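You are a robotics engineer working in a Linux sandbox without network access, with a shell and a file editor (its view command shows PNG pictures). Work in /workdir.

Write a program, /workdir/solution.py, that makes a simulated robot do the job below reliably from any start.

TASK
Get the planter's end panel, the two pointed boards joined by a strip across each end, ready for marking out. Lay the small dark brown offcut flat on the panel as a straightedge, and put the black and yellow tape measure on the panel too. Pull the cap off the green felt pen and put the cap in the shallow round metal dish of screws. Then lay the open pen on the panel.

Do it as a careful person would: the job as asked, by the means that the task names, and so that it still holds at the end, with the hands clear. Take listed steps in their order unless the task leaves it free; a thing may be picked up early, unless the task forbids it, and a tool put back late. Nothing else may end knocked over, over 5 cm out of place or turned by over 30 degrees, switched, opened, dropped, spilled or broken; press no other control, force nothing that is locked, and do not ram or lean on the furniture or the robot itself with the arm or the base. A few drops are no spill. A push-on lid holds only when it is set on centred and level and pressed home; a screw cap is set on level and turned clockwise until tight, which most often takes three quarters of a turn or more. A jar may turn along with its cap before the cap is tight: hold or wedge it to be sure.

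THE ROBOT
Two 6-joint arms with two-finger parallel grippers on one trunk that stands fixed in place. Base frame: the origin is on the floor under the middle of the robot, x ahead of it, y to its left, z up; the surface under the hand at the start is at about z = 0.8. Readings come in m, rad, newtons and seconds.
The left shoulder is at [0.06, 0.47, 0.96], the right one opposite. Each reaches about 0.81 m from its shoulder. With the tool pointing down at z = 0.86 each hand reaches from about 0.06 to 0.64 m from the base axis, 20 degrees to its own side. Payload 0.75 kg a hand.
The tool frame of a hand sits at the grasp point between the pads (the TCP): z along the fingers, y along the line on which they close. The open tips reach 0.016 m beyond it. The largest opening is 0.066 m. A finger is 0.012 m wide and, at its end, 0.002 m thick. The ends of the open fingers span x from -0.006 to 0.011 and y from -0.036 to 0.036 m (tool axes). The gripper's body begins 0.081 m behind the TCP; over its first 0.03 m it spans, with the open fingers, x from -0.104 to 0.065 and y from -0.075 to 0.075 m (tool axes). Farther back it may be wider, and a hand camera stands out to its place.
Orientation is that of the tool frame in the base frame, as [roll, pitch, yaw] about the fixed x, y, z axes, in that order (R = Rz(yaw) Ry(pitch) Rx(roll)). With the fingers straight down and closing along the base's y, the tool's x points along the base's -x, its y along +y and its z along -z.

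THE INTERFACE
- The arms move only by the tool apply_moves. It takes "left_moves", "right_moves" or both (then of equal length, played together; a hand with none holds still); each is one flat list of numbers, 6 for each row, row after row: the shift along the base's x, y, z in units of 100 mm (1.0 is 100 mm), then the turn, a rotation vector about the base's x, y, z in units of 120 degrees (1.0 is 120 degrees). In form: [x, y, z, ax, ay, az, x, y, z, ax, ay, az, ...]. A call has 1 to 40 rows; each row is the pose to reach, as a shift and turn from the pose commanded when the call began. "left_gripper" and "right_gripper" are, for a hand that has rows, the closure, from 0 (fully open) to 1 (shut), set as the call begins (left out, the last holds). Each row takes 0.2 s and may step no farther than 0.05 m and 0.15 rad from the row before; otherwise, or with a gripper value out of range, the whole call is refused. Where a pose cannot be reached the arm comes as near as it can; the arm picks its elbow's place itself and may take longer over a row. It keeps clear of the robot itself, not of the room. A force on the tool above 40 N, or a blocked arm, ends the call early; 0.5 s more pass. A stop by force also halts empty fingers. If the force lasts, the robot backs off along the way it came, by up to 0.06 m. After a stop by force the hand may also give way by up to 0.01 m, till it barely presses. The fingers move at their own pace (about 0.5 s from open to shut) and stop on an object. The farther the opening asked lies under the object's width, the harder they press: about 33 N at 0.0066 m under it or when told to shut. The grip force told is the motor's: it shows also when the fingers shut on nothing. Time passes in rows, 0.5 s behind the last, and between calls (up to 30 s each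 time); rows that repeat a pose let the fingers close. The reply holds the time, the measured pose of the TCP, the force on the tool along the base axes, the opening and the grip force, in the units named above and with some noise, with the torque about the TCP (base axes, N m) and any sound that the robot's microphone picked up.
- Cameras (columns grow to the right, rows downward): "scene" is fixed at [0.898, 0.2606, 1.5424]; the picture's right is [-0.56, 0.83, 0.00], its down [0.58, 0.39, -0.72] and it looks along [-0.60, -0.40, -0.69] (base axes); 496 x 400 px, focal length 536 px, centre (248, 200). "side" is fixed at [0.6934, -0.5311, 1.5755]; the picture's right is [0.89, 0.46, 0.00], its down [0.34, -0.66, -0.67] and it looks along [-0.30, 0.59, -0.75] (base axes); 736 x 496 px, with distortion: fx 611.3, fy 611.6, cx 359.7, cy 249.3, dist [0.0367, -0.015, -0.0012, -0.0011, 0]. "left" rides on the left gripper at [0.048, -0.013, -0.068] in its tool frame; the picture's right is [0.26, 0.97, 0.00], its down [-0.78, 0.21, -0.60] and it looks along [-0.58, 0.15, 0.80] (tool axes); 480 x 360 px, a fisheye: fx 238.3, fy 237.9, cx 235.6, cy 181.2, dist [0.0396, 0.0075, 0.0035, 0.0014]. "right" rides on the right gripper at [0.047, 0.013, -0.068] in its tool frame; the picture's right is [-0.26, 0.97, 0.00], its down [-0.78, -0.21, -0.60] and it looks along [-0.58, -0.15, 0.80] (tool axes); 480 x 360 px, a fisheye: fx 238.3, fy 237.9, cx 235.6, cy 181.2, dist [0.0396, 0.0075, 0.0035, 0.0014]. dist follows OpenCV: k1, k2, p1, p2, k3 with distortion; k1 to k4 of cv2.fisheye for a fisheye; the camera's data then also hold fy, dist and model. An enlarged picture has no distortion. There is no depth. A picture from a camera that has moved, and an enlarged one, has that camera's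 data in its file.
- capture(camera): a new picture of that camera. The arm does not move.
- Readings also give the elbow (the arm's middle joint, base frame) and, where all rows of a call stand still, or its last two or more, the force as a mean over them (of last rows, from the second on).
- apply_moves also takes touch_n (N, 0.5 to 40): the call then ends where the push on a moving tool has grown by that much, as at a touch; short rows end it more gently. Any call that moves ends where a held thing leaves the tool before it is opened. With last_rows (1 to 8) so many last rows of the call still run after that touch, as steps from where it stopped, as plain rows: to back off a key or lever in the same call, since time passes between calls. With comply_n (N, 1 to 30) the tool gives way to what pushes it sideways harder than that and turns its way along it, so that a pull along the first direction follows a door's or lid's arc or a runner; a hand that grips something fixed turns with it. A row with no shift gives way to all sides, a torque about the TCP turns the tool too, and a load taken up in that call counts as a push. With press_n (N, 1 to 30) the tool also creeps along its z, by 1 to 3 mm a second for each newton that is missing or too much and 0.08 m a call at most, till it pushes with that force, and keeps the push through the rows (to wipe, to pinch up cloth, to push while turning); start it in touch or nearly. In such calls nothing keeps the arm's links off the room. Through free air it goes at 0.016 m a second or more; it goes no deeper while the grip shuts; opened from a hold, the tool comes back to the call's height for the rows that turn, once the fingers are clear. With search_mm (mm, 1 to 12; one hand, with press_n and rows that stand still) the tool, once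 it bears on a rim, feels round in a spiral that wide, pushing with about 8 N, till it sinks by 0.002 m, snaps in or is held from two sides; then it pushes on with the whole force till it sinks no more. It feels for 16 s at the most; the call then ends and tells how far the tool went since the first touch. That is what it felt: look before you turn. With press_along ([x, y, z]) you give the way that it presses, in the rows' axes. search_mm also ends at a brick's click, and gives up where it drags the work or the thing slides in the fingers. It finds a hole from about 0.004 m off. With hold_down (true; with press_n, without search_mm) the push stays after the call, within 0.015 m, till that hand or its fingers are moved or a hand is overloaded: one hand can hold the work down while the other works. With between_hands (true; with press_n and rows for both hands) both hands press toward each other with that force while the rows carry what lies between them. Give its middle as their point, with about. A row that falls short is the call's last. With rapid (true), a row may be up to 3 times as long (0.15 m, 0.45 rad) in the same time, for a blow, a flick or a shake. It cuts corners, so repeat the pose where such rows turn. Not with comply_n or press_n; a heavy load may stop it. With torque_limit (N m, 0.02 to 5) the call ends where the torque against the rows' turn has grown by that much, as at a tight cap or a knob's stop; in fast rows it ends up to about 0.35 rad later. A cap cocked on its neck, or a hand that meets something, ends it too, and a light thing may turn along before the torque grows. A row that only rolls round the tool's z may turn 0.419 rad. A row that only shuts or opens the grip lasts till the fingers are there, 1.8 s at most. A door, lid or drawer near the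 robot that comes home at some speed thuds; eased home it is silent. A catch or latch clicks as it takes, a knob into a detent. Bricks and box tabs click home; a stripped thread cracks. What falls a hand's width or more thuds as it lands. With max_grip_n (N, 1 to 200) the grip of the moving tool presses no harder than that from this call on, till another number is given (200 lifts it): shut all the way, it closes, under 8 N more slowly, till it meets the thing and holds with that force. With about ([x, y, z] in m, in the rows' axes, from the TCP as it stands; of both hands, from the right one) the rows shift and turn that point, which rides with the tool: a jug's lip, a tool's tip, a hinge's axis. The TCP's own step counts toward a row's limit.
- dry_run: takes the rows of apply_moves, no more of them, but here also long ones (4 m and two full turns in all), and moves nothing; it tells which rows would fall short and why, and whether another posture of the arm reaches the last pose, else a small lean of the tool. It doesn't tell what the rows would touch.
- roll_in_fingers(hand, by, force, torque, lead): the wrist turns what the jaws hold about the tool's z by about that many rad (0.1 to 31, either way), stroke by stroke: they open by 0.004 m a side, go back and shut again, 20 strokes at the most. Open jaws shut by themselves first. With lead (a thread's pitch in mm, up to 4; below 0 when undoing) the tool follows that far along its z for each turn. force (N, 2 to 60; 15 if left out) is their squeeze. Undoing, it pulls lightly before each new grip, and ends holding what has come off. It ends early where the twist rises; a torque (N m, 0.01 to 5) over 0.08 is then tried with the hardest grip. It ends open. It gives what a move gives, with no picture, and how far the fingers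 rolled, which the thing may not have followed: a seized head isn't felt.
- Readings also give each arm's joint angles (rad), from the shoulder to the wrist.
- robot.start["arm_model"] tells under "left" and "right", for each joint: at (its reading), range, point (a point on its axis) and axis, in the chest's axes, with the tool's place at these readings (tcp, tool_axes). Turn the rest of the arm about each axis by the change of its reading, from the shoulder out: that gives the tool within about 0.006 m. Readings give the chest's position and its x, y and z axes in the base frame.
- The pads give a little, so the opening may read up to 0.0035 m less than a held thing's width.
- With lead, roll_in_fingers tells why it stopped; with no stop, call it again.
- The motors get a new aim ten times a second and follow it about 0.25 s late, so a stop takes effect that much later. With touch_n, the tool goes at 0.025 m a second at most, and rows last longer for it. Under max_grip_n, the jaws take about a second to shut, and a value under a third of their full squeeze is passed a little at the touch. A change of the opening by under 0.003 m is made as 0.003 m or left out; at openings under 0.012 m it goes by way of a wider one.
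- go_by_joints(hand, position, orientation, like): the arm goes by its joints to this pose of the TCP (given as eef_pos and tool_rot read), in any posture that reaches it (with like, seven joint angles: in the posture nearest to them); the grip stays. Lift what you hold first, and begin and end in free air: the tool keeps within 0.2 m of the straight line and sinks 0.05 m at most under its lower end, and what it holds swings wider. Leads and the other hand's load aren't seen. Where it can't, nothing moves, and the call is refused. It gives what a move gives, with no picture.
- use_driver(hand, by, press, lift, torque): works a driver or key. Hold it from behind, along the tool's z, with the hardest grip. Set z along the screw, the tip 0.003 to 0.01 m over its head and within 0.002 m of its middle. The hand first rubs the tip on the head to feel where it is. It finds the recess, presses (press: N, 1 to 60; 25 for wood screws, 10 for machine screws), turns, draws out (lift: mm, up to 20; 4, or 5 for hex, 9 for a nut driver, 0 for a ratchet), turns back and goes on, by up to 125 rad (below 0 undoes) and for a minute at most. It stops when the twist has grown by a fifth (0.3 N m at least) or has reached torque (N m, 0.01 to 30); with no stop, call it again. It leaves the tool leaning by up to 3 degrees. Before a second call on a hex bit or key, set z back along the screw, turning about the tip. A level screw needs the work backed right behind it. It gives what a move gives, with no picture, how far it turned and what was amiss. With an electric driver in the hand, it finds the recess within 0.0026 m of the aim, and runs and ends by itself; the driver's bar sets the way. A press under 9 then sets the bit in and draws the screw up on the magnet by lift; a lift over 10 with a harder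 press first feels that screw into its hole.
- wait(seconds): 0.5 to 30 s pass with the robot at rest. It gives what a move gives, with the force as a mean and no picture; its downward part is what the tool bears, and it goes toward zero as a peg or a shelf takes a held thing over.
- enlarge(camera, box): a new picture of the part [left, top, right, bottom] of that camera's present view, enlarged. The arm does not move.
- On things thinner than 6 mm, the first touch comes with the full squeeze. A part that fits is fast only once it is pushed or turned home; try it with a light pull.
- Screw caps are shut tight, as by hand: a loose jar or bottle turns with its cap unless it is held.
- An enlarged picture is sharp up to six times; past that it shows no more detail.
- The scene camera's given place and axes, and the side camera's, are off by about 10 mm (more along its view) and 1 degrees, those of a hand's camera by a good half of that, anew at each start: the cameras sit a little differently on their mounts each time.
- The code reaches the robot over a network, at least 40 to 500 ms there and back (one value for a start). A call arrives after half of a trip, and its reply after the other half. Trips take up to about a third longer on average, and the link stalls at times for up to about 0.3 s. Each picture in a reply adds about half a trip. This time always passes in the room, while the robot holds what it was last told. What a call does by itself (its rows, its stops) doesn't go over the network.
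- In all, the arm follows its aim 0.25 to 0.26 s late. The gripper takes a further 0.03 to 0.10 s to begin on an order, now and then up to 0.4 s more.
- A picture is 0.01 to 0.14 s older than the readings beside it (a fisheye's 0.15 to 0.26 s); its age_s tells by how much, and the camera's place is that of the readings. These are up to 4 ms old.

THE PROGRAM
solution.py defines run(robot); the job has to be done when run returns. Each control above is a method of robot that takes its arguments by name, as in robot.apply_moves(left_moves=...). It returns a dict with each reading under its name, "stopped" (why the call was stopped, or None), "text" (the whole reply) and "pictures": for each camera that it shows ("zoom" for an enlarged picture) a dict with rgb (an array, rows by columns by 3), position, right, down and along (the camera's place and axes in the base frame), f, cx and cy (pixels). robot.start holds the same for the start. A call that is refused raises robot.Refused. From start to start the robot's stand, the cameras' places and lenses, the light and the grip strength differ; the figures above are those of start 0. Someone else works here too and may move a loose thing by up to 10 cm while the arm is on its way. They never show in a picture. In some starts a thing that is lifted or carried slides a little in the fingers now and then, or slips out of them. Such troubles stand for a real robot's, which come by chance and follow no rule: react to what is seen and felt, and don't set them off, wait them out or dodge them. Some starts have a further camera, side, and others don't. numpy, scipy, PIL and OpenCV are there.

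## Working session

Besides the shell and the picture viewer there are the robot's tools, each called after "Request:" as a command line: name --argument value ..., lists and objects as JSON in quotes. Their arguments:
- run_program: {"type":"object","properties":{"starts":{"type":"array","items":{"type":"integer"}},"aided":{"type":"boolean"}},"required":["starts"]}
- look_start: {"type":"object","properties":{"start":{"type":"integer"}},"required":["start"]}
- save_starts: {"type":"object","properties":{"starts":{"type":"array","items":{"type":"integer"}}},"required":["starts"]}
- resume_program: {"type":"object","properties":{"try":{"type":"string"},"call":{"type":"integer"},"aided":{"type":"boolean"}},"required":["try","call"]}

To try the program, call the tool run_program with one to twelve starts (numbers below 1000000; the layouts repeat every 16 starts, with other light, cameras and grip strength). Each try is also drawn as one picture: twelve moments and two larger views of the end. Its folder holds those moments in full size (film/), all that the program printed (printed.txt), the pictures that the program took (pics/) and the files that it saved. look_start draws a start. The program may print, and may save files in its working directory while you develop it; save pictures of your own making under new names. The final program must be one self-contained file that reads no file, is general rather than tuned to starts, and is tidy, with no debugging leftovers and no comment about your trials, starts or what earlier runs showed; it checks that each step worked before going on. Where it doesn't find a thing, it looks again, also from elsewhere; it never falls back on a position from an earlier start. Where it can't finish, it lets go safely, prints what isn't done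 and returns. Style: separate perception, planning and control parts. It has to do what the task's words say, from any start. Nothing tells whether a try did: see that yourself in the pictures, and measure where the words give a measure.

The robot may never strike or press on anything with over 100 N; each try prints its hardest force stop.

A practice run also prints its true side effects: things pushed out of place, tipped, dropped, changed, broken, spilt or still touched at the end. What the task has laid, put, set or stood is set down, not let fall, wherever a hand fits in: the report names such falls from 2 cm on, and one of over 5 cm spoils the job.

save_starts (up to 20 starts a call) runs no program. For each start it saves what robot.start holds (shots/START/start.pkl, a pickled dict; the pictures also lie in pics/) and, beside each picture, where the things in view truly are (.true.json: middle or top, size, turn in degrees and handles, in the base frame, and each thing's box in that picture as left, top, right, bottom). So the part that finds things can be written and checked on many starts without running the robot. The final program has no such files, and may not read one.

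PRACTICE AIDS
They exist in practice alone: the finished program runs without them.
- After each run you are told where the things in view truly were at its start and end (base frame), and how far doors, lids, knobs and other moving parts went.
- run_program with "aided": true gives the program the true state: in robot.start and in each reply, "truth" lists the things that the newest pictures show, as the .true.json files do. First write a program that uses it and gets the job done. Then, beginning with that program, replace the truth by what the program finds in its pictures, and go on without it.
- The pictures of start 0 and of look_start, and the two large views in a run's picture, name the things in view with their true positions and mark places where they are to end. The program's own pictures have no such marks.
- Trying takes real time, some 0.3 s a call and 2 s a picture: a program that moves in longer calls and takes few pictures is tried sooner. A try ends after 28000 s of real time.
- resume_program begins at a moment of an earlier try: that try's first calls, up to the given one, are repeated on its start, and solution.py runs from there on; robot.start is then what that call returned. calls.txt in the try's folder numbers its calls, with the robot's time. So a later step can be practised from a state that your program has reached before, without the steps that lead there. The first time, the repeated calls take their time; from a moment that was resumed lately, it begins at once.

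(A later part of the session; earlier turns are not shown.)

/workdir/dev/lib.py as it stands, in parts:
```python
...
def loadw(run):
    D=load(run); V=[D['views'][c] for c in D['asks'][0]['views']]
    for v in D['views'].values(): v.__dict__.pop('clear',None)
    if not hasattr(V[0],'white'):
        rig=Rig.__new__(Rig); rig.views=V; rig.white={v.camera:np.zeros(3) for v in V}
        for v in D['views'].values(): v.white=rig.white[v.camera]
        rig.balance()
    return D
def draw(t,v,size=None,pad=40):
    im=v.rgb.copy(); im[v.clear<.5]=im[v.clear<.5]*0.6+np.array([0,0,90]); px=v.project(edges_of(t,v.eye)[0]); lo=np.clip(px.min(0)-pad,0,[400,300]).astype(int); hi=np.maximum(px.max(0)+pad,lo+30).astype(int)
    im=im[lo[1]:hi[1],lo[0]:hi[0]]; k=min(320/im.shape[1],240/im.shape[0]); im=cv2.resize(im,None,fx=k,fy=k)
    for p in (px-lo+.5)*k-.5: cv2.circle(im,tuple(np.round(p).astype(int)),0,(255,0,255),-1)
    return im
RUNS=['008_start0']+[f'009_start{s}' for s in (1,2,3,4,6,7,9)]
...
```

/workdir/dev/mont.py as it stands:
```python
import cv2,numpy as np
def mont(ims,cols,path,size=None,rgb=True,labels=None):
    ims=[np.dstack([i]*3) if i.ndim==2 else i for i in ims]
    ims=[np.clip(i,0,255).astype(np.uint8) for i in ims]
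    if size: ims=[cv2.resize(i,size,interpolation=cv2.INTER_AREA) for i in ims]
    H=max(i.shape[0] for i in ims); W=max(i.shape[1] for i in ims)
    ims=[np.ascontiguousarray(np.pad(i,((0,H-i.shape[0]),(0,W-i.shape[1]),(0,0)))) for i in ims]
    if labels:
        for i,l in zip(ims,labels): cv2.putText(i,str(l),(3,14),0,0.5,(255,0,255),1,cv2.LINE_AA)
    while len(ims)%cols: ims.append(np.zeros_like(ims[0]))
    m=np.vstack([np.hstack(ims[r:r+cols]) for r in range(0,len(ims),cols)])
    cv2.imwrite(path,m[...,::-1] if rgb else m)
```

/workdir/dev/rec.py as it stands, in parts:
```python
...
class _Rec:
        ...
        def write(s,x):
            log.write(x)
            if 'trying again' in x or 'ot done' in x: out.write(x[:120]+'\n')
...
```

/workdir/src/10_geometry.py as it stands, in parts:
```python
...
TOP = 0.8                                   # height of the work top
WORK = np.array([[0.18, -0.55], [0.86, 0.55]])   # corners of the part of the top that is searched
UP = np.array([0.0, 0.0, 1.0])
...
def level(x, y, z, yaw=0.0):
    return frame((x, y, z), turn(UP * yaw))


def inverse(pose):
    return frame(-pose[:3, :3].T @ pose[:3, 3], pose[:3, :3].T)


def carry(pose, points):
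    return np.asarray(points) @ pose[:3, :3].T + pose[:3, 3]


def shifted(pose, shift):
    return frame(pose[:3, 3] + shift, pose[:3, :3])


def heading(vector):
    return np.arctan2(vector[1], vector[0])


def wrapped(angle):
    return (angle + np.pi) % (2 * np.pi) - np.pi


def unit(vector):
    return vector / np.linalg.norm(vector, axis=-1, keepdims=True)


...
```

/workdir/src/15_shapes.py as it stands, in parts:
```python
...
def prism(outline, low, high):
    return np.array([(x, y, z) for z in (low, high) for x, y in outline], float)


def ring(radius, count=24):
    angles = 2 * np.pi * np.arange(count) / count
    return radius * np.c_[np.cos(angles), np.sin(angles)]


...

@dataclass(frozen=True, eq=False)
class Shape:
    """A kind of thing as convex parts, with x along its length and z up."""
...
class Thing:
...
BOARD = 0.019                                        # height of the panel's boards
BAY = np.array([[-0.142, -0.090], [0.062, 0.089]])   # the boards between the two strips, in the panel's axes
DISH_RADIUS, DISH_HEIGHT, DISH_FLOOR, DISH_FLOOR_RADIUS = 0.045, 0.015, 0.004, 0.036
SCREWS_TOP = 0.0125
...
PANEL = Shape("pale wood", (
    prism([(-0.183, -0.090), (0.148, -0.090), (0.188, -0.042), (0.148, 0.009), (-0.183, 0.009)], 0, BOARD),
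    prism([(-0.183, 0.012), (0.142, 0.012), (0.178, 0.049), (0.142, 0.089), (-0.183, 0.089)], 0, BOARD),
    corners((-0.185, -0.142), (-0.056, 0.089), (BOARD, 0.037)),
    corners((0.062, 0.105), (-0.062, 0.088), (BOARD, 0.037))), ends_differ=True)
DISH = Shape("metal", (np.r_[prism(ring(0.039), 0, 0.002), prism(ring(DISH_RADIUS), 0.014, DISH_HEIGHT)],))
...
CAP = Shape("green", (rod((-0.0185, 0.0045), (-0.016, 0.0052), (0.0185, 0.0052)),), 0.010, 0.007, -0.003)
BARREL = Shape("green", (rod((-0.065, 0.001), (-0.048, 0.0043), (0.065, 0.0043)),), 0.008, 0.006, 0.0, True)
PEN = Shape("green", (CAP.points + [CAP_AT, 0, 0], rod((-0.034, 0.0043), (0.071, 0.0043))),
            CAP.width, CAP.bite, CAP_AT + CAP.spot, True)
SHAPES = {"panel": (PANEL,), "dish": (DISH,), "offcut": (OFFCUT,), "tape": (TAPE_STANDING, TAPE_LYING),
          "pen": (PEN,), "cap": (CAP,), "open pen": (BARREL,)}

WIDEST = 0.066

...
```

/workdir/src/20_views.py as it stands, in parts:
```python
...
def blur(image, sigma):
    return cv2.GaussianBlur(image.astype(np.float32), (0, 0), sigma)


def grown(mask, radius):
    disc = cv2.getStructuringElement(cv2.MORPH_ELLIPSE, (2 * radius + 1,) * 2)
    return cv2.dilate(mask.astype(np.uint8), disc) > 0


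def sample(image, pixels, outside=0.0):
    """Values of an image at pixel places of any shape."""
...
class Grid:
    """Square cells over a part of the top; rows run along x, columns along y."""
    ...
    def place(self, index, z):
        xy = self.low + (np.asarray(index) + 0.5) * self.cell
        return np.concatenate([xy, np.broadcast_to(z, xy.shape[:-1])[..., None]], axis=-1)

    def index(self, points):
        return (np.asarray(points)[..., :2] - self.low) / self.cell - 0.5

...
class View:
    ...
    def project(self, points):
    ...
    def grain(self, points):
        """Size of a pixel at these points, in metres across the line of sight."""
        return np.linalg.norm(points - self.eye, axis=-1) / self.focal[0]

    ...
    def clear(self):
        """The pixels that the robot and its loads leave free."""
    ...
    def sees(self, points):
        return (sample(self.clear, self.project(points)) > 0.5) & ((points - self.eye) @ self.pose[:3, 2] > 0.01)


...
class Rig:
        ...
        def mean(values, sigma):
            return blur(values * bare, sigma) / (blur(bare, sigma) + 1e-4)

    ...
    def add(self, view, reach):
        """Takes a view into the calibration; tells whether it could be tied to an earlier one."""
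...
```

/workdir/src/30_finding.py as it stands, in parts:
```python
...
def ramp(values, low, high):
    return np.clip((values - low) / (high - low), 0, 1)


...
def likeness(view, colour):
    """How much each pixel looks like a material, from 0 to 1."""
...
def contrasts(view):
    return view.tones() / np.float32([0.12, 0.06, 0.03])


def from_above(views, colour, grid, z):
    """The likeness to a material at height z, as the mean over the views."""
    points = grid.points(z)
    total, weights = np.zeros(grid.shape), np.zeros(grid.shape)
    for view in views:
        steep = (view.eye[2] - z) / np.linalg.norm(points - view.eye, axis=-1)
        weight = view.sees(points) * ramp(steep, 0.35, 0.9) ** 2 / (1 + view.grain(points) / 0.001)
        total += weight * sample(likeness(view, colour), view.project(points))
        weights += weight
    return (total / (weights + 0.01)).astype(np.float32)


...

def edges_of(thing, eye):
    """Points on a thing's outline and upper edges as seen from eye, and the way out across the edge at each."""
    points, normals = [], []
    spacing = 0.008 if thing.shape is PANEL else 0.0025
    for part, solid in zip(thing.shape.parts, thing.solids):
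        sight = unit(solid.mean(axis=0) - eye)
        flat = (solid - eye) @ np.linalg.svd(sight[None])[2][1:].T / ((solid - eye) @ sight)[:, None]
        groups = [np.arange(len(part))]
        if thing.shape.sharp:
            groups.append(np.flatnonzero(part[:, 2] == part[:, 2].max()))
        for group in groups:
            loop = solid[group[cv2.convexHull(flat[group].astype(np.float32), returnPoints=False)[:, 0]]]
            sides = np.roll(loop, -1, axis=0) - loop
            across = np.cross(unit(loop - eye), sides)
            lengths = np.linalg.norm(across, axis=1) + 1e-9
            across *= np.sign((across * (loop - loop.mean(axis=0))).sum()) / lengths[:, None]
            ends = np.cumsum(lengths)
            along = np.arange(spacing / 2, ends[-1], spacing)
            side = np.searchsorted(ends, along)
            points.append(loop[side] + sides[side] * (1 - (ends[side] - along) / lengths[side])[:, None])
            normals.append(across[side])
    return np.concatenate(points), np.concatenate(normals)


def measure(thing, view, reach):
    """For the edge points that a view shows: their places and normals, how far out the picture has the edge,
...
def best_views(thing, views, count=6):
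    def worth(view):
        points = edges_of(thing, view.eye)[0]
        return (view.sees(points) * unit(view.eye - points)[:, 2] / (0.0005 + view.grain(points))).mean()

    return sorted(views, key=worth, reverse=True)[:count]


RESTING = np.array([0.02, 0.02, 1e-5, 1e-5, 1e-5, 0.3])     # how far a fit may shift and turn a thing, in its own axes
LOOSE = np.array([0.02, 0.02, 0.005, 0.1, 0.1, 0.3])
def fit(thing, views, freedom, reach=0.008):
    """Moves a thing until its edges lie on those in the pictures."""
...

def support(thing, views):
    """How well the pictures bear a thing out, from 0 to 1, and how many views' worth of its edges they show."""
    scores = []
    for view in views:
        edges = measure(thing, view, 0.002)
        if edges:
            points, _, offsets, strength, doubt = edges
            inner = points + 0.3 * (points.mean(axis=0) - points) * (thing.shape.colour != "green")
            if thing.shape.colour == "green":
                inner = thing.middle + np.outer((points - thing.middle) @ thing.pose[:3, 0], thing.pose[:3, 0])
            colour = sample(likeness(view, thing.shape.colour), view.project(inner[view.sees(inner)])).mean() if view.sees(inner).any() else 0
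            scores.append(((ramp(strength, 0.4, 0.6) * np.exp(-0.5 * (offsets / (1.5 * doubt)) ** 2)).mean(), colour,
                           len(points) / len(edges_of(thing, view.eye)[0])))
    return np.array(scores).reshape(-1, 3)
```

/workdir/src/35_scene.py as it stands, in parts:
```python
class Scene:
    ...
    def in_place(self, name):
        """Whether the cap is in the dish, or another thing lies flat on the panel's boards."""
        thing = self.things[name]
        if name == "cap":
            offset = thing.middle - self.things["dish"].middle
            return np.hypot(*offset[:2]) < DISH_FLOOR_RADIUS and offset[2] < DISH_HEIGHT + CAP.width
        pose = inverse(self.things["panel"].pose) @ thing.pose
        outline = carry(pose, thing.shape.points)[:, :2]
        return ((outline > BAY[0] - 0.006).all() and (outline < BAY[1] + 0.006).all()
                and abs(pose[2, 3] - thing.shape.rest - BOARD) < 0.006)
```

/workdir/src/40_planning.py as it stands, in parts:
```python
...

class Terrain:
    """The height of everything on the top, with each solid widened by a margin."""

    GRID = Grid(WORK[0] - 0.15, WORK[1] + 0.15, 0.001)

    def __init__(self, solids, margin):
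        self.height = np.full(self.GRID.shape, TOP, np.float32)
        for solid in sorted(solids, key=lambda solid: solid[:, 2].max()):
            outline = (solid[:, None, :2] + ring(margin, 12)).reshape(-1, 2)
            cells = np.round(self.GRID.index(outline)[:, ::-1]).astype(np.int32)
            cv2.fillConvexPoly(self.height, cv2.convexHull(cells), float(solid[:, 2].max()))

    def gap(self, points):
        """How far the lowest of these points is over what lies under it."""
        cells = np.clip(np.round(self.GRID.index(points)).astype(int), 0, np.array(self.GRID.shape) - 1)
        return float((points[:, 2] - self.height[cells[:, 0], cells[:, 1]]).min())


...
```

View /tmp/a.png

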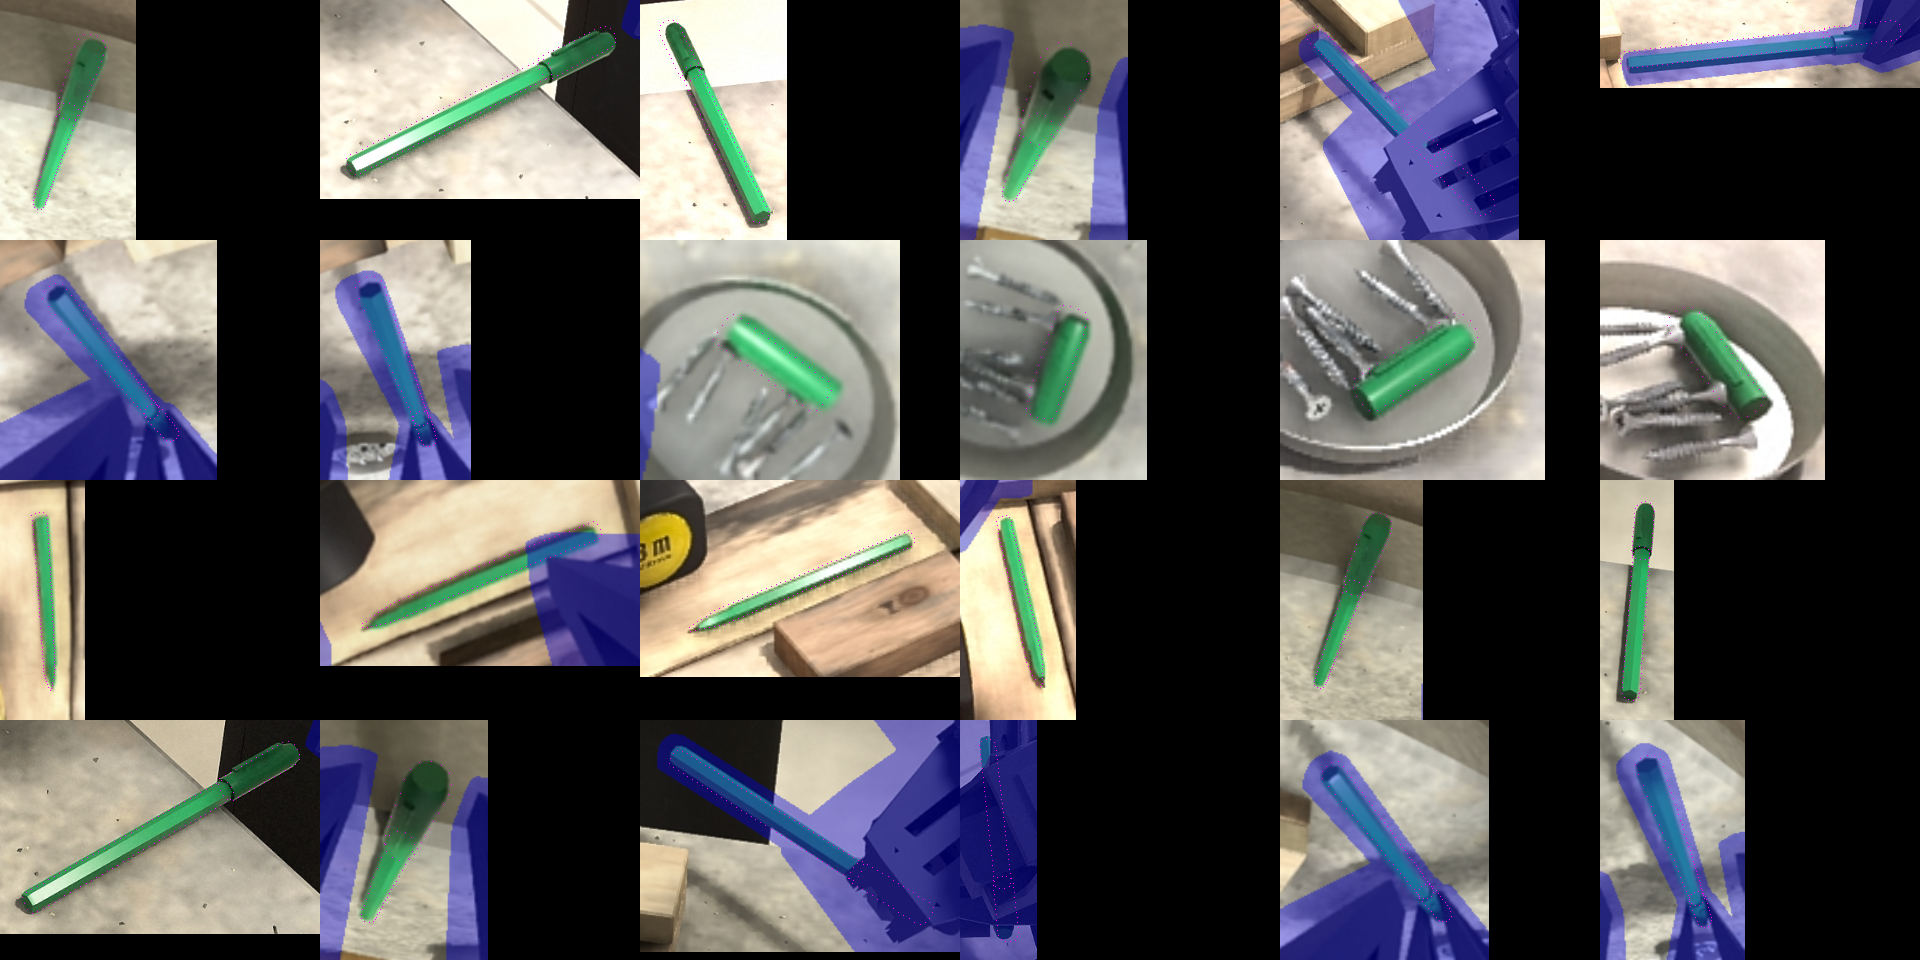

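```bash
cd /workdir && python - <<'E'
p='src/40_planning.py'; s=open(p).read()
a=s.index('class Terrain:'); b=s.index('@dataclass(frozen=True, eq=False)\nclass Move')
s=s[:a]+s[b:]
open(p,'w').write(s)
E
git_none=1; mv src/35_scene.py src/25_scene.py
cat > src/25_scene.py <<'E'
# ======================================================================================
# Perception: what is known of the top
# ======================================================================================

class Terrain:
    """The height of everything on the top, with each solid widened by a margin."""

    GRID = Grid(WORK[0] - 0.15, WORK[1] + 0.15, 0.001)

    def __init__(self, solids, margin=0.0):
        self.map = np.full(self.GRID.shape, TOP, np.float32)
        for solid in sorted(solids, key=lambda solid: solid[:, 2].max()):
            outline = (solid[:, None, :2] + ring(margin, 12)).reshape(-1, 2)
            cells = np.round(self.GRID.index(outline)[:, ::-1]).astype(np.int32)
            cv2.fillConvexPoly(self.map, cv2.convexHull(cells), float(solid[:, 2].max()))

    def height(self, points):
        cells = np.clip(np.round(self.GRID.index(points)).astype(int), 0, np.array(self.GRID.shape) - 1)
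        return self.map[cells[..., 0], cells[..., 1]]

    def gap(self, points):
        """How far the lowest of these points is over what lies under it."""
        return float((points[:, 2] - self.height(points)).min())


class Scene:
    """The things of the job, the screws in the dish and other clutter."""

    def __init__(self):
        self.things, self.clutter = {}, []
        self.screws = np.zeros((0, 3))

    def solids(self, without=None):
        solids = list(self.clutter)
        for name, thing in self.things.items():
            if name == "dish":
                inner, outer = ring(DISH_RADIUS - 0.003), ring(DISH_RADIUS)
                parts = [prism(np.r_[inner[[k - 1, k]], outer[[k - 1, k]]], 0, DISH_HEIGHT) for k in range(len(outer))]
                parts.append(prism(inner, 0, SCREWS_TOP))
                solids += [thing.middle + part for part in parts]
            elif name != without:
                solids += thing.solids
        return solids

    def floor(self, name):
        """What a thing may be lying on: the top, the panel and the bottom of the dish."""
        solids = []
        if name not in BASES and "panel" in self.things:
            solids += self.things["panel"].solids
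        if name not in BASES and "dish" in self.things:
            solids.append(self.things["dish"].middle + prism(ring(DISH_RADIUS), 0, DISH_FLOOR))
        return Terrain(solids, 0.002)

    def in_place(self, name):
        """Whether the cap is in the dish, or another thing lies flat on the panel's boards."""
        thing = self.things[name]
        if name == "cap":
            offset = thing.middle - self.things["dish"].middle
            return np.hypot(*offset[:2]) < DISH_FLOOR_RADIUS and offset[2] < DISH_HEIGHT + CAP.width
        pose = inverse(self.things["panel"].pose) @ thing.pose
        outline = carry(pose, thing.shape.points)[:, :2]
        return ((outline > BAY[0] - 0.006).all() and (outline < BAY[1] + 0.006).all()
                and abs(pose[2, 3] - thing.shape.rest - BOARD) < 0.006)


E
python - <<'E'
p='/workdir/src/15_shapes.py'; s=open(p).read()
s=s.replace('''"open pen": (BARREL,)}
''','''"open pen": (BARREL,)}
BASES = ("panel", "dish")
''')
open(p,'w').write(s)
p='/workdir/src/30_finding.py'; s=open(p).read()
a=s.index('def from_above'); b=s.index('def edges_of')
s=s[:a]+'''def from_above(views, points, paint):
    """The mean over the views of what paint(view, pixels) makes of a grid of points, as layers."""
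    total, weights = 0.0, 0.01
    for view in views:
        weight = view.sees(points) * ramp(unit(view.eye - points)[..., 2], 0.35, 0.9) ** 2
        weight = (weight / (1 + view.grain(points) / 0.001))[..., None]
        total, weights = total + weight * np.dstack(paint(view, view.project(points))), weights + weight
    return np.moveaxis(total / weights, -1, 0).astype(np.float32)


def stencil(thing, cell):
    """What a thing at the origin looks like from above: its colour against a band round it, and its edges."""
    half = int(np.linalg.norm(thing.shape.points[:, :2], axis=1).max() / cell) + 12
    inside, edges = np.zeros((2 * half + 1,) * 2, np.uint8), np.zeros((2 * half + 1,) * 2, complex)
    for solid in thing.solids:
        cv2.fillConvexPoly(inside, cv2.convexHull(np.round(solid[:, 1::-1] / cell + half).astype(np.int32)), 1)
    rim = 2 if thing.shape.colour == "green" else int(0.01 / cell)
    band = grown(inside, 2 * rim) & ~grown(inside, rim)
    points, normals = edges_of(thing, 10 * UP)
    np.add.at(edges, tuple(np.round(points[:, :2].T / cell + half).astype(int)), (normals @ [1, 1j, 0]) ** 2 / len(points))
    return inside / inside.sum() - band / band.sum(), edges.real, edges.imag


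def guesses(shape, views, floor, area):
    """Poses of a shape lying on the floor, where its colour and its edges fit the pictures best."""
    def paint(view, pixels):
        down, across = np.gradient(blur(sample(contrasts(view), pixels), 0.8), axis=(0, 1))
        edges = ((down + 1j * across) ** 2).sum(axis=-1)
        edges *= (1.5 if shape.sharp else 0.3) / (np.abs(edges) + 0.1)
        return sample(likeness(view, shape.colour), pixels), edges.real, edges.imag

    grid = Grid(*area, 0.004 if shape is PANEL else 0.002)
    rise = shape.parts[0][:, 2].max() * shape.sharp + shape.rest
    points = grid.points(0.0)
    layers = from_above(views, points + UP * (floor.height(points) + rise)[..., None], paint)
    yaws = np.radians([0] if shape is DISH else np.arange(0, 360, 3) if shape is PANEL else np.arange(0, 180, 5))
    scores = np.array([sum(cv2.filter2D(layer, -1, kernel, borderType=cv2.BORDER_REPLICATE)
                           for layer, kernel in zip(layers, stencil(Thing(shape, level(0, 0, 0, yaw)), grid.cell)))
                       for yaw in yaws])
    best, yaw = scores.max(axis=0), yaws[scores.argmax(axis=0)]
    cells = np.argwhere((best == ndimage.maximum_filter(best, 11)) & (best > max(0.08, 0.4 * best.max())))
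    for cell in cells[np.argsort(-best[tuple(cells.T)])[:4]]:
        pose = level(*grid.place(cell, shape.rest), yaw[tuple(cell)])
        for height in np.unique(floor.height(carry(pose, shape.underside))):
            yield Thing(shape, shifted(pose, UP * height))


'''+s[b:]
a=s.index('def support')
s=s[:a]+'''def support(thing, views):
    """How well the pictures bear a thing out, from 0 to 1, and how many whole views of it they amount to."""
    scores, shares = [0.0], [1e-3]
    for view in views:
        found = measure(thing, view, 0.002)
        if found is None:
            continue
        points, normals, offsets, strength, doubt = found
        looks = likeness(view, thing.shape.colour)
        edge = (ramp(strength, 0.4, 0.6) * np.exp(-0.5 * (offsets / (1.5 * doubt)) ** 2)).mean()
        if thing.shape.colour == "green":
            colour = sample(looks, view.project(points - 0.003 * normals)).mean()
            along = normals @ thing.pose[:3, 0] / np.linalg.norm(np.cross(unit(points - view.eye), thing.pose[:3, 0]), axis=1)
            beyond = sample(looks, view.project(points + (0.002 + 3 * doubt[:, None]) * normals))
            colour *= 1 - max(beyond[end].mean() if end.any() else 0 for end in (along > 0.8, along < -0.8))
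        else:
            colour = sample(looks, view.project(0.7 * points + 0.3 * points.mean(axis=0))).mean()
        scores.append(edge * colour)
        shares.append(len(points) / len(edges_of(thing, view.eye)[0]))
    return np.average(scores, weights=shares), sum(shares)


def both_ways(thing):
    """A thing and, if it is a rod whose ends differ, the same turned end for end."""
    return [thing] + [Thing(thing.shape, thing.pose @ level(0, 0, 0, np.pi))] * (thing.shape in (PEN, BARREL))


def find(name, views, scene, near=None):
    """The thing of that name as the pictures show it, within reach of `near` or anywhere; or None."""
    floor, found = scene.floor(name), []
    for shape in SHAPES[name]:
        radius = 0.15 + np.abs(shape.points).max()
        area = WORK if near is None else np.clip([near[:2] - radius, near[:2] + radius], *WORK)
        for guess in guesses(shape, views, floor, area):
            chosen = best_views(guess, views)
            for thing in both_ways(fit(guess, chosen, RESTING)):
                flat = fit(thing, chosen, RESTING, 0.004)
                found.append((support(flat, chosen)[0], flat))
                if name not in BASES:
                    loose = fit(flat, chosen, LOOSE)
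                    found.append((0.85 * support(loose, chosen)[0], loose))
    score, thing = max(found, key=lambda option: option[0], default=(0, None))
    return thing if score > SURE else None
'''
s=s.replace('''RESTING = np.array''','''SURE = 0.3                  # the support from which a thing counts as seen
RESTING = np.array''')
open(p,'w').write(s)
E
cd dev && cat > e1.py <<'E'
from lib import *
import lib
np.set_printoptions(precision=1)
_sup=lib.support; LOG=[]
def sup(t,v):
    r=_sup(t,v); LOG.append((r,t)); return r
lib.support=sup
def scene_of(a):
    s=Scene(); s.things={k:thing(t) for k,t in a['things'].items()}; s.clutter=a['clutter']; return s
if __name__=='__main__':
  for run in sys.argv[1:] or RUNS:
    D=loadw(run)
    for k,a in enumerate(D['asks']):
        if a['fn']!='find': continue
        V=[D['views'][c] for c in a['views']]; n=a['args'][0]; LOG.clear(); t0=time.time(); tr=thing(a['out'])
        t=find(n,V,scene_of(a),*a['args'][1:])
        good=[r[0] for r,x in LOG if x.shape is tr.shape and np.linalg.norm(x.middle-tr.middle)<0.012 and (not x.shape.ends_differ or x.pose[:3,0]@tr.pose[:3,0]>0.9)]
        flip=[r[0] for r,x in LOG if x.shape is tr.shape and np.linalg.norm(x.middle-tr.middle)<0.03 and (x.shape.ends_differ and x.pose[:3,0]@tr.pose[:3,0]<-0.9)]
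        bad=[r[0] for r,x in LOG if x.shape is not tr.shape or np.linalg.norm(x.middle-tr.middle)>0.03]
        err='None' if t is None else f'{((t.middle-tr.middle)*1000).round(1)} {np.degrees(wrapped(heading(t.pose[:3,0])-heading(tr.pose[:3,0]))):.0f} tilt {np.degrees(np.arccos(min(1,t.pose[2,2]))):.0f}'
        print(run[-6:],k,n,len(V),err,'good',' '.join(f'{g:.2f}' for g in good[:2]),f'flip {max(flip,default=0):.2f} bad {max(bad,default=0):.2f} {time.time()-t0:.1f}s')
E
(timeout 550 python e1.py 008_start0 009_start1 009_start2 009_start3 > /tmp/o1 2>&1 &) ; timeout 550 python e1.py 009_start4 009_start6 009_start7 009_start9 > /tmp/o2 2>&1; sleep 5; cat /tmp/o1 /tmp/o2 | sort -k3,3 -s
```

```text
start0 19 cap 4 [ 2.5 -1.1 -0.8] -180 tilt 0 good 0.73 0.76 flip 0.00 bad 0.00 0.4s
start1 19 cap 4 [-2.1  3.4 -0.7] 34 tilt 2 good 0.72 0.90 flip 0.00 bad 0.00 0.4s
start3 19 cap 3 [ 1.9 -0.3 -0.9] -165 tilt 2 good 0.60 0.81 flip 0.00 bad 0.00 0.3s
start4 19 cap 4 [ 1.6  1.2 -0. ] -173 tilt 3 good 0.58 0.76 flip 0.00 bad 0.00 0.4s
start6 19 cap 4 [3.5 0.6 0.2] -180 tilt 0 good 0.80 0.80 flip 0.00 bad 0.00 0.4s
start7 19 cap 4 [-1.8 -0.   0.2] -1 tilt 0 good 0.86 0.86 flip 0.00 bad 0.00 0.4s
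start9 19 cap 4 [2.2 2.2 0.2] -0 tilt 0 good 0.83 0.83 flip 0.00 bad 0.00 0.4s
start0 1 dish 14 [ 1.5 -1.4 -0. ] 2 tilt 0 good 0.51 flip 0.00 bad 0.00 0.8s
start1 1 dish 14 [-1.4  3.3 -0. ] 1 tilt 0 good 0.53 flip 0.00 bad 0.10 1.0s
start2 1 dish 14 [ 1.2  1.4 -0. ] -3 tilt 0 good 0.43 flip 0.00 bad 0.10 1.2s
start3 1 dish 14 [ 1.3 -1.2 -0. ] -0 tilt 0 good 0.46 flip 0.00 bad 0.09 1.0s
start4 1 dish 14 [ 0.7  0.6 -0. ] 3 tilt 0 good 0.58 flip 0.00 bad 0.10 0.9s
start6 1 dish 14 [ 2.3  0.4 -0. ] 2 tilt 0 good 0.44 flip 0.00 bad 0.07 1.0s
start7 1 dish 14 [-2.5  0.  -0. ] -1 tilt 0 good 0.56 flip 0.00 bad 0.09 0.9s
start9 1 dish 14 [ 1.6  1.4 -0. ] 4 tilt 0 good 0.46 flip 0.00 bad 0.00 0.8s
start0 2 offcut 14 [ 2.1 -1.1  0.5] -180 tilt 0 good 0.63 0.65 flip 0.00 bad 0.19 2.1s
start0 9 offcut 4 [ 1.9 -1.   0.5] -1 tilt 0 good 0.61 0.65 flip 0.00 bad 0.04 0.9s
start1 2 offcut 14 [-0.9  3.6  0.5] 180 tilt 0 good 0.68 0.69 flip 0.00 bad 0.15 1.9s
start1 9 offcut 4 [-0.5  4.5  0.5] -0 tilt 0 good 0.80 0.84 flip 0.00 bad 0.28 0.8s
start2 2 offcut 14 [0.9 1.1 0.5] 180 tilt 0 good 0.64 0.65 flip 0.00 bad 0.14 2.7s
start2 9 offcut 4 [1.  1.8 0.5] -0 tilt 0 good 0.78 0.85 flip 0.00 bad 0.03 1.3s
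start3 2 offcut 14 [ 1.2 -0.2  0.5] -180 tilt 0 good 0.59 0.61 flip 0.00 bad 0.19 2.3s
start3 9 offcut 4 [ 1.9 -0.6  0.5] -0 tilt 0 good 0.64 0.67 flip 0.00 bad 0.01 0.8s
start4 2 offcut 14 [1.1 0.1 0.5] -180 tilt 0 good 0.66 0.67 flip 0.00 bad 0.11 2.0s
start4 9 offcut 4 [ 2.1 -0.   0.5] 0 tilt 0 good 0.79 0.80 flip 0.00 bad 0.00 0.7s
start6 2 offcut 14 [3.5 0.8 0.5] -180 tilt 0 good 0.71 0.72 flip 0.00 bad 0.16 2.2s
start6 9 offcut 4 [4.4 0.3 0.5] -0 tilt 0 good 0.62 0.67 flip 0.00 bad 0.02 1.1s
start7 2 offcut 14 [-2.3 -0.   0.5] 180 tilt 0 good 0.61 0.61 flip 0.00 bad 0.00 1.7s
start7 9 offcut 4 [-2.7 -0.5  0.5] -0 tilt 0 good 0.78 0.80 flip 0.00 bad 0.30 0.8s
start9 2 offcut 14 [1.7 1.9 0.5] -180 tilt 0 good 0.66 0.68 flip 0.00 bad 0.21 2.6s
start9 9 offcut 4 [2.6 1.6 0.5] -1 tilt 0 good 0.64 0.72 flip 0.00 bad 0.13 0.8s
start0 21 open pen 4 [-3.4 -0.9  1.3] 0 tilt 0 good 0.81 0.84 flip 0.69 bad 0.00 0.7s
start1 21 open pen 4 [-6.5  4.3  1.3] 0 tilt 0 good 0.68 0.74 flip 0.68 bad 0.00 0.7s
start3 21 open pen 4 [-3.4 -0.7  1.3] -0 tilt 0 good 0.74 0.79 flip 0.66 bad 0.00 0.6s
start4 21 open pen 4 [-3.6 -0.2  1.3] 1 tilt 0 good 0.74 0.77 flip 0.70 bad 0.00 0.6s
start6 21 open pen 4 [-0.8 -0.1  1.3] -0 tilt 0 good 0.75 0.77 flip 0.71 bad 0.00 0.6s
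start7 21 open pen 4 [-7.7 -0.2  1.3] -1 tilt 0 good 0.78 0.84 flip 0.68 bad 0.00 0.6s
start9 21 open pen 4 [-4.   1.6  1.3] 0 tilt 0 good 0.72 0.76 flip 0.70 bad 0.00 0.6s
start0 0 panel 14 [ 1.2 -1.5 -0. ] 0 tilt 0 good 0.45 flip 0.00 bad 0.36 2.8s
start1 0 panel 14 [-1.8  4.6 -0. ] -0 tilt 0 good 0.59 flip 0.00 bad 0.40 3.0s
start2 0 panel 14 [-0.6  1.2 -0. ] -0 tilt 0 good 0.52 flip 0.00 bad 0.36 2.9s
start3 0 panel 14 [ 0.3 -0.6 -0. ] -0 tilt 0 good 0.42 flip 0.00 bad 0.31 2.9s
start4 0 panel 14 [ 0.2  0.3 -0. ] 0 tilt 0 good 0.60 flip 0.00 bad 0.36 2.6s
start6 0 panel 14 [ 3.5  0.7 -0. ] 0 tilt 0 good 0.52 flip 0.00 bad 0.39 2.9s
start7 0 panel 14 [-3.7  0.2 -0. ] -0 tilt 0 good 0.56 flip 0.00 bad 0.40 2.9s
start9 0 panel 14 [ 1.1  1.4 -0. ] 0 tilt 0 good 0.40 flip 0.00 bad 0.16 2.8s
start0 4 pen 14 [ 1.4 -1.1  1.2] -1 tilt 0 good 0.56 0.60 flip 0.44 bad 0.00 2.0s
start1 4 pen 14 [-1.4  3.8  1.2] -0 tilt 0 good 0.46 0.48 flip 0.37 bad 0.00 1.9s
start2 4 pen 14 [0.6 1.6 1.2] -1 tilt 0 good 0.63 0.66 flip 0.44 bad 0.00 1.9s
start3 4 pen 14 [ 0.9 -0.2  1.2] -0 tilt 0 good 0.50 0.52 flip 0.43 bad 0.00 1.9s
start4 4 pen 14 [0.2 0.1 1.2] -0 tilt 0 good 0.41 0.47 flip 0.36 bad 0.00 2.0s
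start6 4 pen 14 [ 2.4 -0.2  1.2] -0 tilt 0 good 0.55 0.58 flip 0.42 bad 0.00 2.0s
start7 4 pen 14 [-2.8  0.1  1.2] -1 tilt 0 good 0.40 0.44 flip 0.34 bad 0.00 1.9s
start9 4 pen 14 [1.1 1.8 1.2] -1 tilt 0 good 0.55 0.57 flip 0.35 bad 0.00 1.9s
start0 3 tape 14 [ 3.4 -2.5 -0.2] 0 tilt 0 good 0.47 0.54 flip 0.00 bad 0.40 3.9s
start0 13 tape 4 [ 3.3 -0.1  0.8] 5 tilt 0 good 0.44 0.46 flip 0.00 bad 0.20 0.9s
start1 3 tape 14 [ 1.   3.3 -0.2] -1 tilt 0 good 0.56 0.63 flip 0.00 bad 0.39 4.1s
start1 13 tape 4 [0.8 5.5 0.8] 5 tilt 0 good 0.42 0.44 flip 0.00 bad 0.20 0.9s
start2 3 tape 14 [ 0.6  0.6 -3.7] -0 tilt 3 good 0.52 0.63 flip 0.00 bad 0.50 3.8s
start2 13 tape 4 [1.8 1.6 0.8] 1 tilt 0 good 0.48 0.47 flip 0.00 bad 0.17 1.3s
start3 3 tape 14 [ 1.9 -1.4 -3.4] 2 tilt 4 good 0.47 0.57 flip 0.00 bad 0.43 4.0s
start3 13 tape 4 [2.  0.8 0.8] 3 tilt 0 good 0.38 0.43 flip 0.00 bad 0.24 0.8s
start4 3 tape 14 [ 3.  -0.9 -0.2] -0 tilt 0 good 0.57 0.65 flip 0.00 bad 0.32 4.0s
start4 13 tape 4 [3.  0.4 0.8] 4 tilt 0 good 0.48 0.50 flip 0.00 bad 0.27 1.0s
start6 3 tape 14 [ 6.7 -1.4 -0.2] 1 tilt 0 good 0.46 0.54 flip 0.00 bad 0.34 4.0s
start6 13 tape 4 [ 5.3 -0.7  0.8] -0 tilt 0 good 0.49 0.52 flip 0.00 bad 0.26 0.9s
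start7 3 tape 14 [-1.4 -1.2 -4. ] 0 tilt 3 good 0.50 0.63 flip 0.00 bad 0.40 4.0s
start7 13 tape 4 [-2.7  1.7  0.8] 7 tilt 0 good 0.40 0.45 flip 0.00 bad 0.28 0.9s
start9 3 tape 14 [ 2.8  0.5 -3.6] 0 tilt 3 good 0.45 0.55 flip 0.00 bad 0.36 3.9s
start9 13 tape 4 [ 3.7 -0.1  0.8] -2 tilt 0 good 0.38 0.40 flip 0.00 bad 0.19 0.9s
```

```bash
cd /workdir/dev && cat > c4.py <<'E'
from lib import *
from e1 import scene_of
ims=[]
for run in ('009_start9','009_start4'):
    D=loadw(run)
    for k,n in ((3,3),(13,4),(10,3),(11,1),(4,1)):
        a=D['asks'][k]; V=[D['views'][c] for c in a['views']]; t=thing(a['out']); W=best_views(t,V); t=fit(t,W,RESTING)
        for v in W[:n]: ims.append(draw(t,v,pad=12))
mont(ims,6,'/tmp/a.png')
E
python c4.py
```

```text
(no output)
```

View /tmp/a.png

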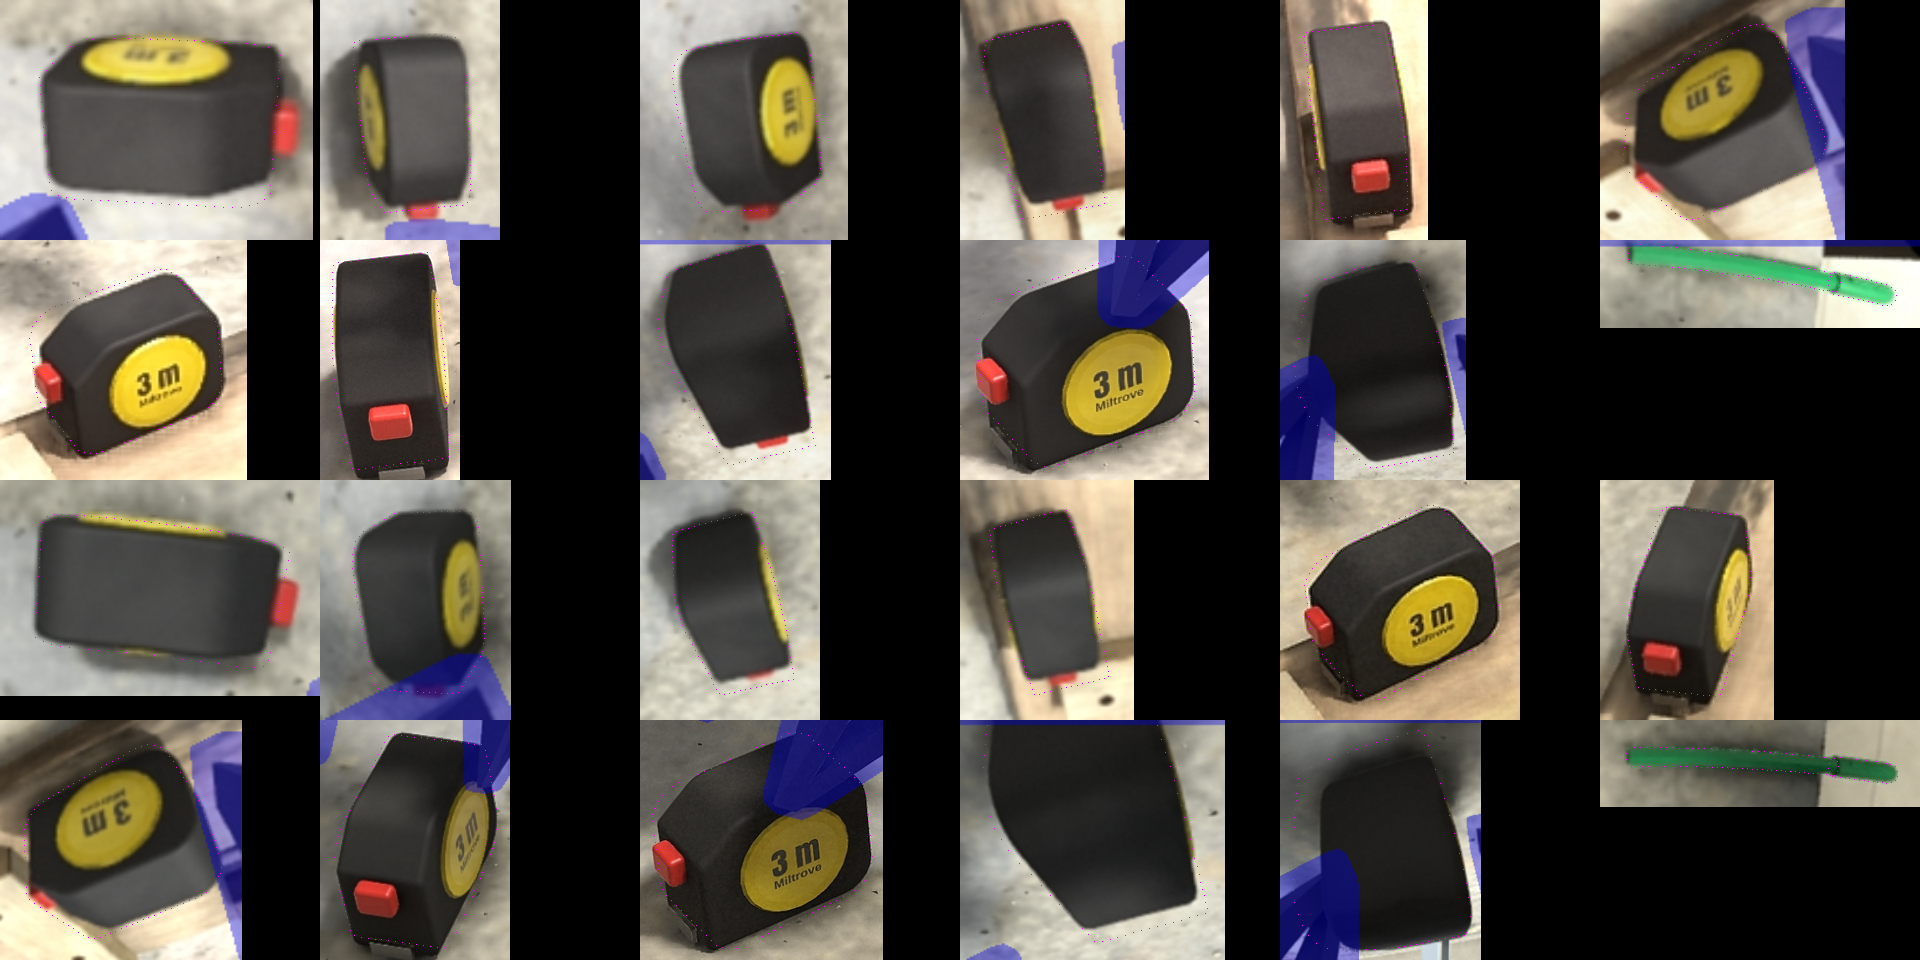

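```bash
cd /workdir/dev && cat > c5.py <<'E'
from lib import *
np.set_printoptions(precision=1)
data=[]
for run in RUNS:
    D=loadw(run)
    for k in (3,10,13):
        a=D['asks'][k]; V=[D['views'][c] for c in a['views']]; t=thing(a['out']); data.append([t.pose,best_views(t,V,5)])
prof=np.array([(-.0345,-.017),(-.024,-.027),(.031,-.027),(.033,.008),(.014,.027),(-.022,.027),(-.0345,.015)]); w=0.016; 
def shape(prof,w): return Shape('black',(prism(prof,-w,w)[:,[0,2,1]],),0.034,0.008)
for it in range(5):
    sh=shape(prof,w); N=[];H=[];Wt=[];S=[]
    for d in data:
        t=fit(Thing(sh,d[0]),d[1],RESTING); d[0]=t.pose; S.append(support(t,d[1])[0])
        for v in d[1]:
            m=measure(t,v,0.005)
            if m is None: continue
            p,n,o,s,db=m; p=carry(inverse(t.pose),p); n=n@t.pose[:3,:3]; k=s>0.5
            N.append(n[k]);H.append(((p*n).sum(1)+o)[k]);Wt.append(1/db[k])
    N,H,Wt=map(np.concatenate,(N,H,Wt))
    def res(x):
        P=x[:-1].reshape(-1,2); return np.r_[((N[:,[0,2]]@P.T).max(1)+np.abs(N[:,1])*x[-1]-H)*Wt,(P-prof).ravel()*1000,(P[1:3,1]+.027)*1e5]
    r=optimize.least_squares(res,np.r_[prof.ravel(),w],loss='cauchy',x_scale=0.001)
    prof=r.x[:-1].reshape(-1,2); w=r.x[-1]; print(np.round(np.mean(S),2),np.round(np.min(S),2),(prof*1000).round(1).tolist(),w*1000)
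# rods
for name,ks in (('pen',(4,15,16)),('barrel',(21,)),('cap',(19,))):
    R=[]
    for run in RUNS:
        D=loadw(run)
        for k in ks:
            if k>=len(D['asks']): continue
            a=D['asks'][k]; V=[D['views'][c] for c in a['views']]; t=thing(a['out']); W=best_views(t,V,5); t=fit(t,W,RESTING)
            for v in W:
                m=measure(t,v,0.008)
                if m is None: continue
                p,n,o,s,db=m; p=carry(inverse(t.pose),p); n=n@t.pose[:3,:3]; R.append(np.c_[p[:,0],n[:,0],o][s>0.5])
    R=np.concatenate(R); side=np.abs(R[:,1])<0.4
    print(name,[(int(x*1000),round(1000*np.median(R[side&(np.abs(R[:,0]-x)<.004),2]),1)) for x in np.arange(-.068,.07,.008) if (side&(np.abs(R[:,0]-x)<.004)).any()],'ends',[round(1000*np.median(R[(R[:,1]*s>0.6)&(R[:,0]*s>R[:,0].max()-.008),2]),1) for s in (-1,1)])
E
timeout 550 python c5.py 2>&1 | sed 's/np.float64//g'; grep -h "grip" ../runs/009_start{1,3,4,6,7,9}/log.txt | grep -o "w=[0-9.]*" | sort | uniq -c | tr '\n' ' '
```

```text
0.63 0.5 [[-34.5, -18.1], [-24.0, -27.0], [30.3, -27.0], [33.1, 10.2], [17.4, 25.2], [-26.8, 25.9], [-33.9, 19.0]] 15.808935974953455
0.68 0.57 [[-34.6, -17.8], [-24.6, -27.0], [30.0, -27.0], [33.0, 10.9], [17.6, 25.1], [-26.8, 26.1], [-33.8, 19.4]] 15.822806779405497
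0.69 0.58 [[-34.6, -17.7], [-25.0, -27.0], [30.1, -27.0], [32.7, 11.1], [18.0, 25.0], [-26.6, 26.3], [-33.9, 19.3]] 15.84827111565807
0.69 0.57 [[-34.7, -17.6], [-25.3, -27.0], [30.3, -27.0], [32.6, 11.5], [18.0, 24.8], [-26.5, 26.4], [-33.9, 19.2]] 15.848826118478398
0.69 0.56 [[-34.7, -17.6], [-25.6, -27.0], [30.6, -27.0], [32.5, 11.5], [18.3, 24.8], [-26.3, 26.6], [-34.0, 19.2]] 15.838875371539277
pen [(-68, (-0.4)), (-60, (-0.1)), (-52, (-0.0)), (-44, (-0.1)), (-36, (0.1)), (-28, (0.3)), (-20, (0.5)), (-12, (0.5)), (-4, (0.5)), (4, (0.5)), (11, (0.5)), (19, (0.5)), (27, (0.5)), (36, (0.5)), (44, (0.5)), (51, (0.5)), (60, (0.5)), (68, (0.1))] ends [(-0.4), (-0.2)]
barrel [(-60, (-0.7)), (-52, (-0.4)), (-44, (-0.9)), (-36, (-0.2)), (-28, (-0.0)), (-20, (-0.0)), (-12, (-0.0)), (-4, (0.0)), (4, (-0.0)), (11, (0.0)), (19, (0.0)), (27, (0.0)), (36, (0.0)), (44, (-0.0)), (51, (-0.1)), (60, (-0.1)), (68, (-0.7))] ends [(-5.6), (-0.2)]
cap [(-20, (-0.2)), (-12, (0.5)), (-4, (0.8)), (4, (0.9)), (11, (0.6)), (19, (0.1))] ends [(0.1), (0.1)]
      2 w=0.0074       2 w=0.0075       2 w=0.0076       1 w=0.0091       3 w=0.0092       1 w=0.0093       1 w=0.0094       2 w=0.0151       1 w=0.0153       2 w=0.0155       1 w=0.0156       1 w=0.0168       3 w=0.0174       1 w=0.0175       1 w=0.0177       2 w=0.0318       2 w=0.0319       2 w=0.032       4 w=0.0333       1 w=0.0334       1 w=0.0336       2 w=0.0399       3 w=0.04       1 w=0.0401       1 w=0.0433       3 w=0.0434       1 w=0.0435       1 w=0.0436       2 w=0.0488       2 w=0.0489       2 w=0.049       3 w=0.0559       1 w=0.056       2 w=0.0561       1 w=0.0582       2 w=0.0585       1 w=0.0587       2 w=0.0588       1 w=0.0654       3 w=0.0655       2 w=0.0657       3 w=0.0658       5 w=0.0659      21 w=0.066       7 w=0.0661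 
```

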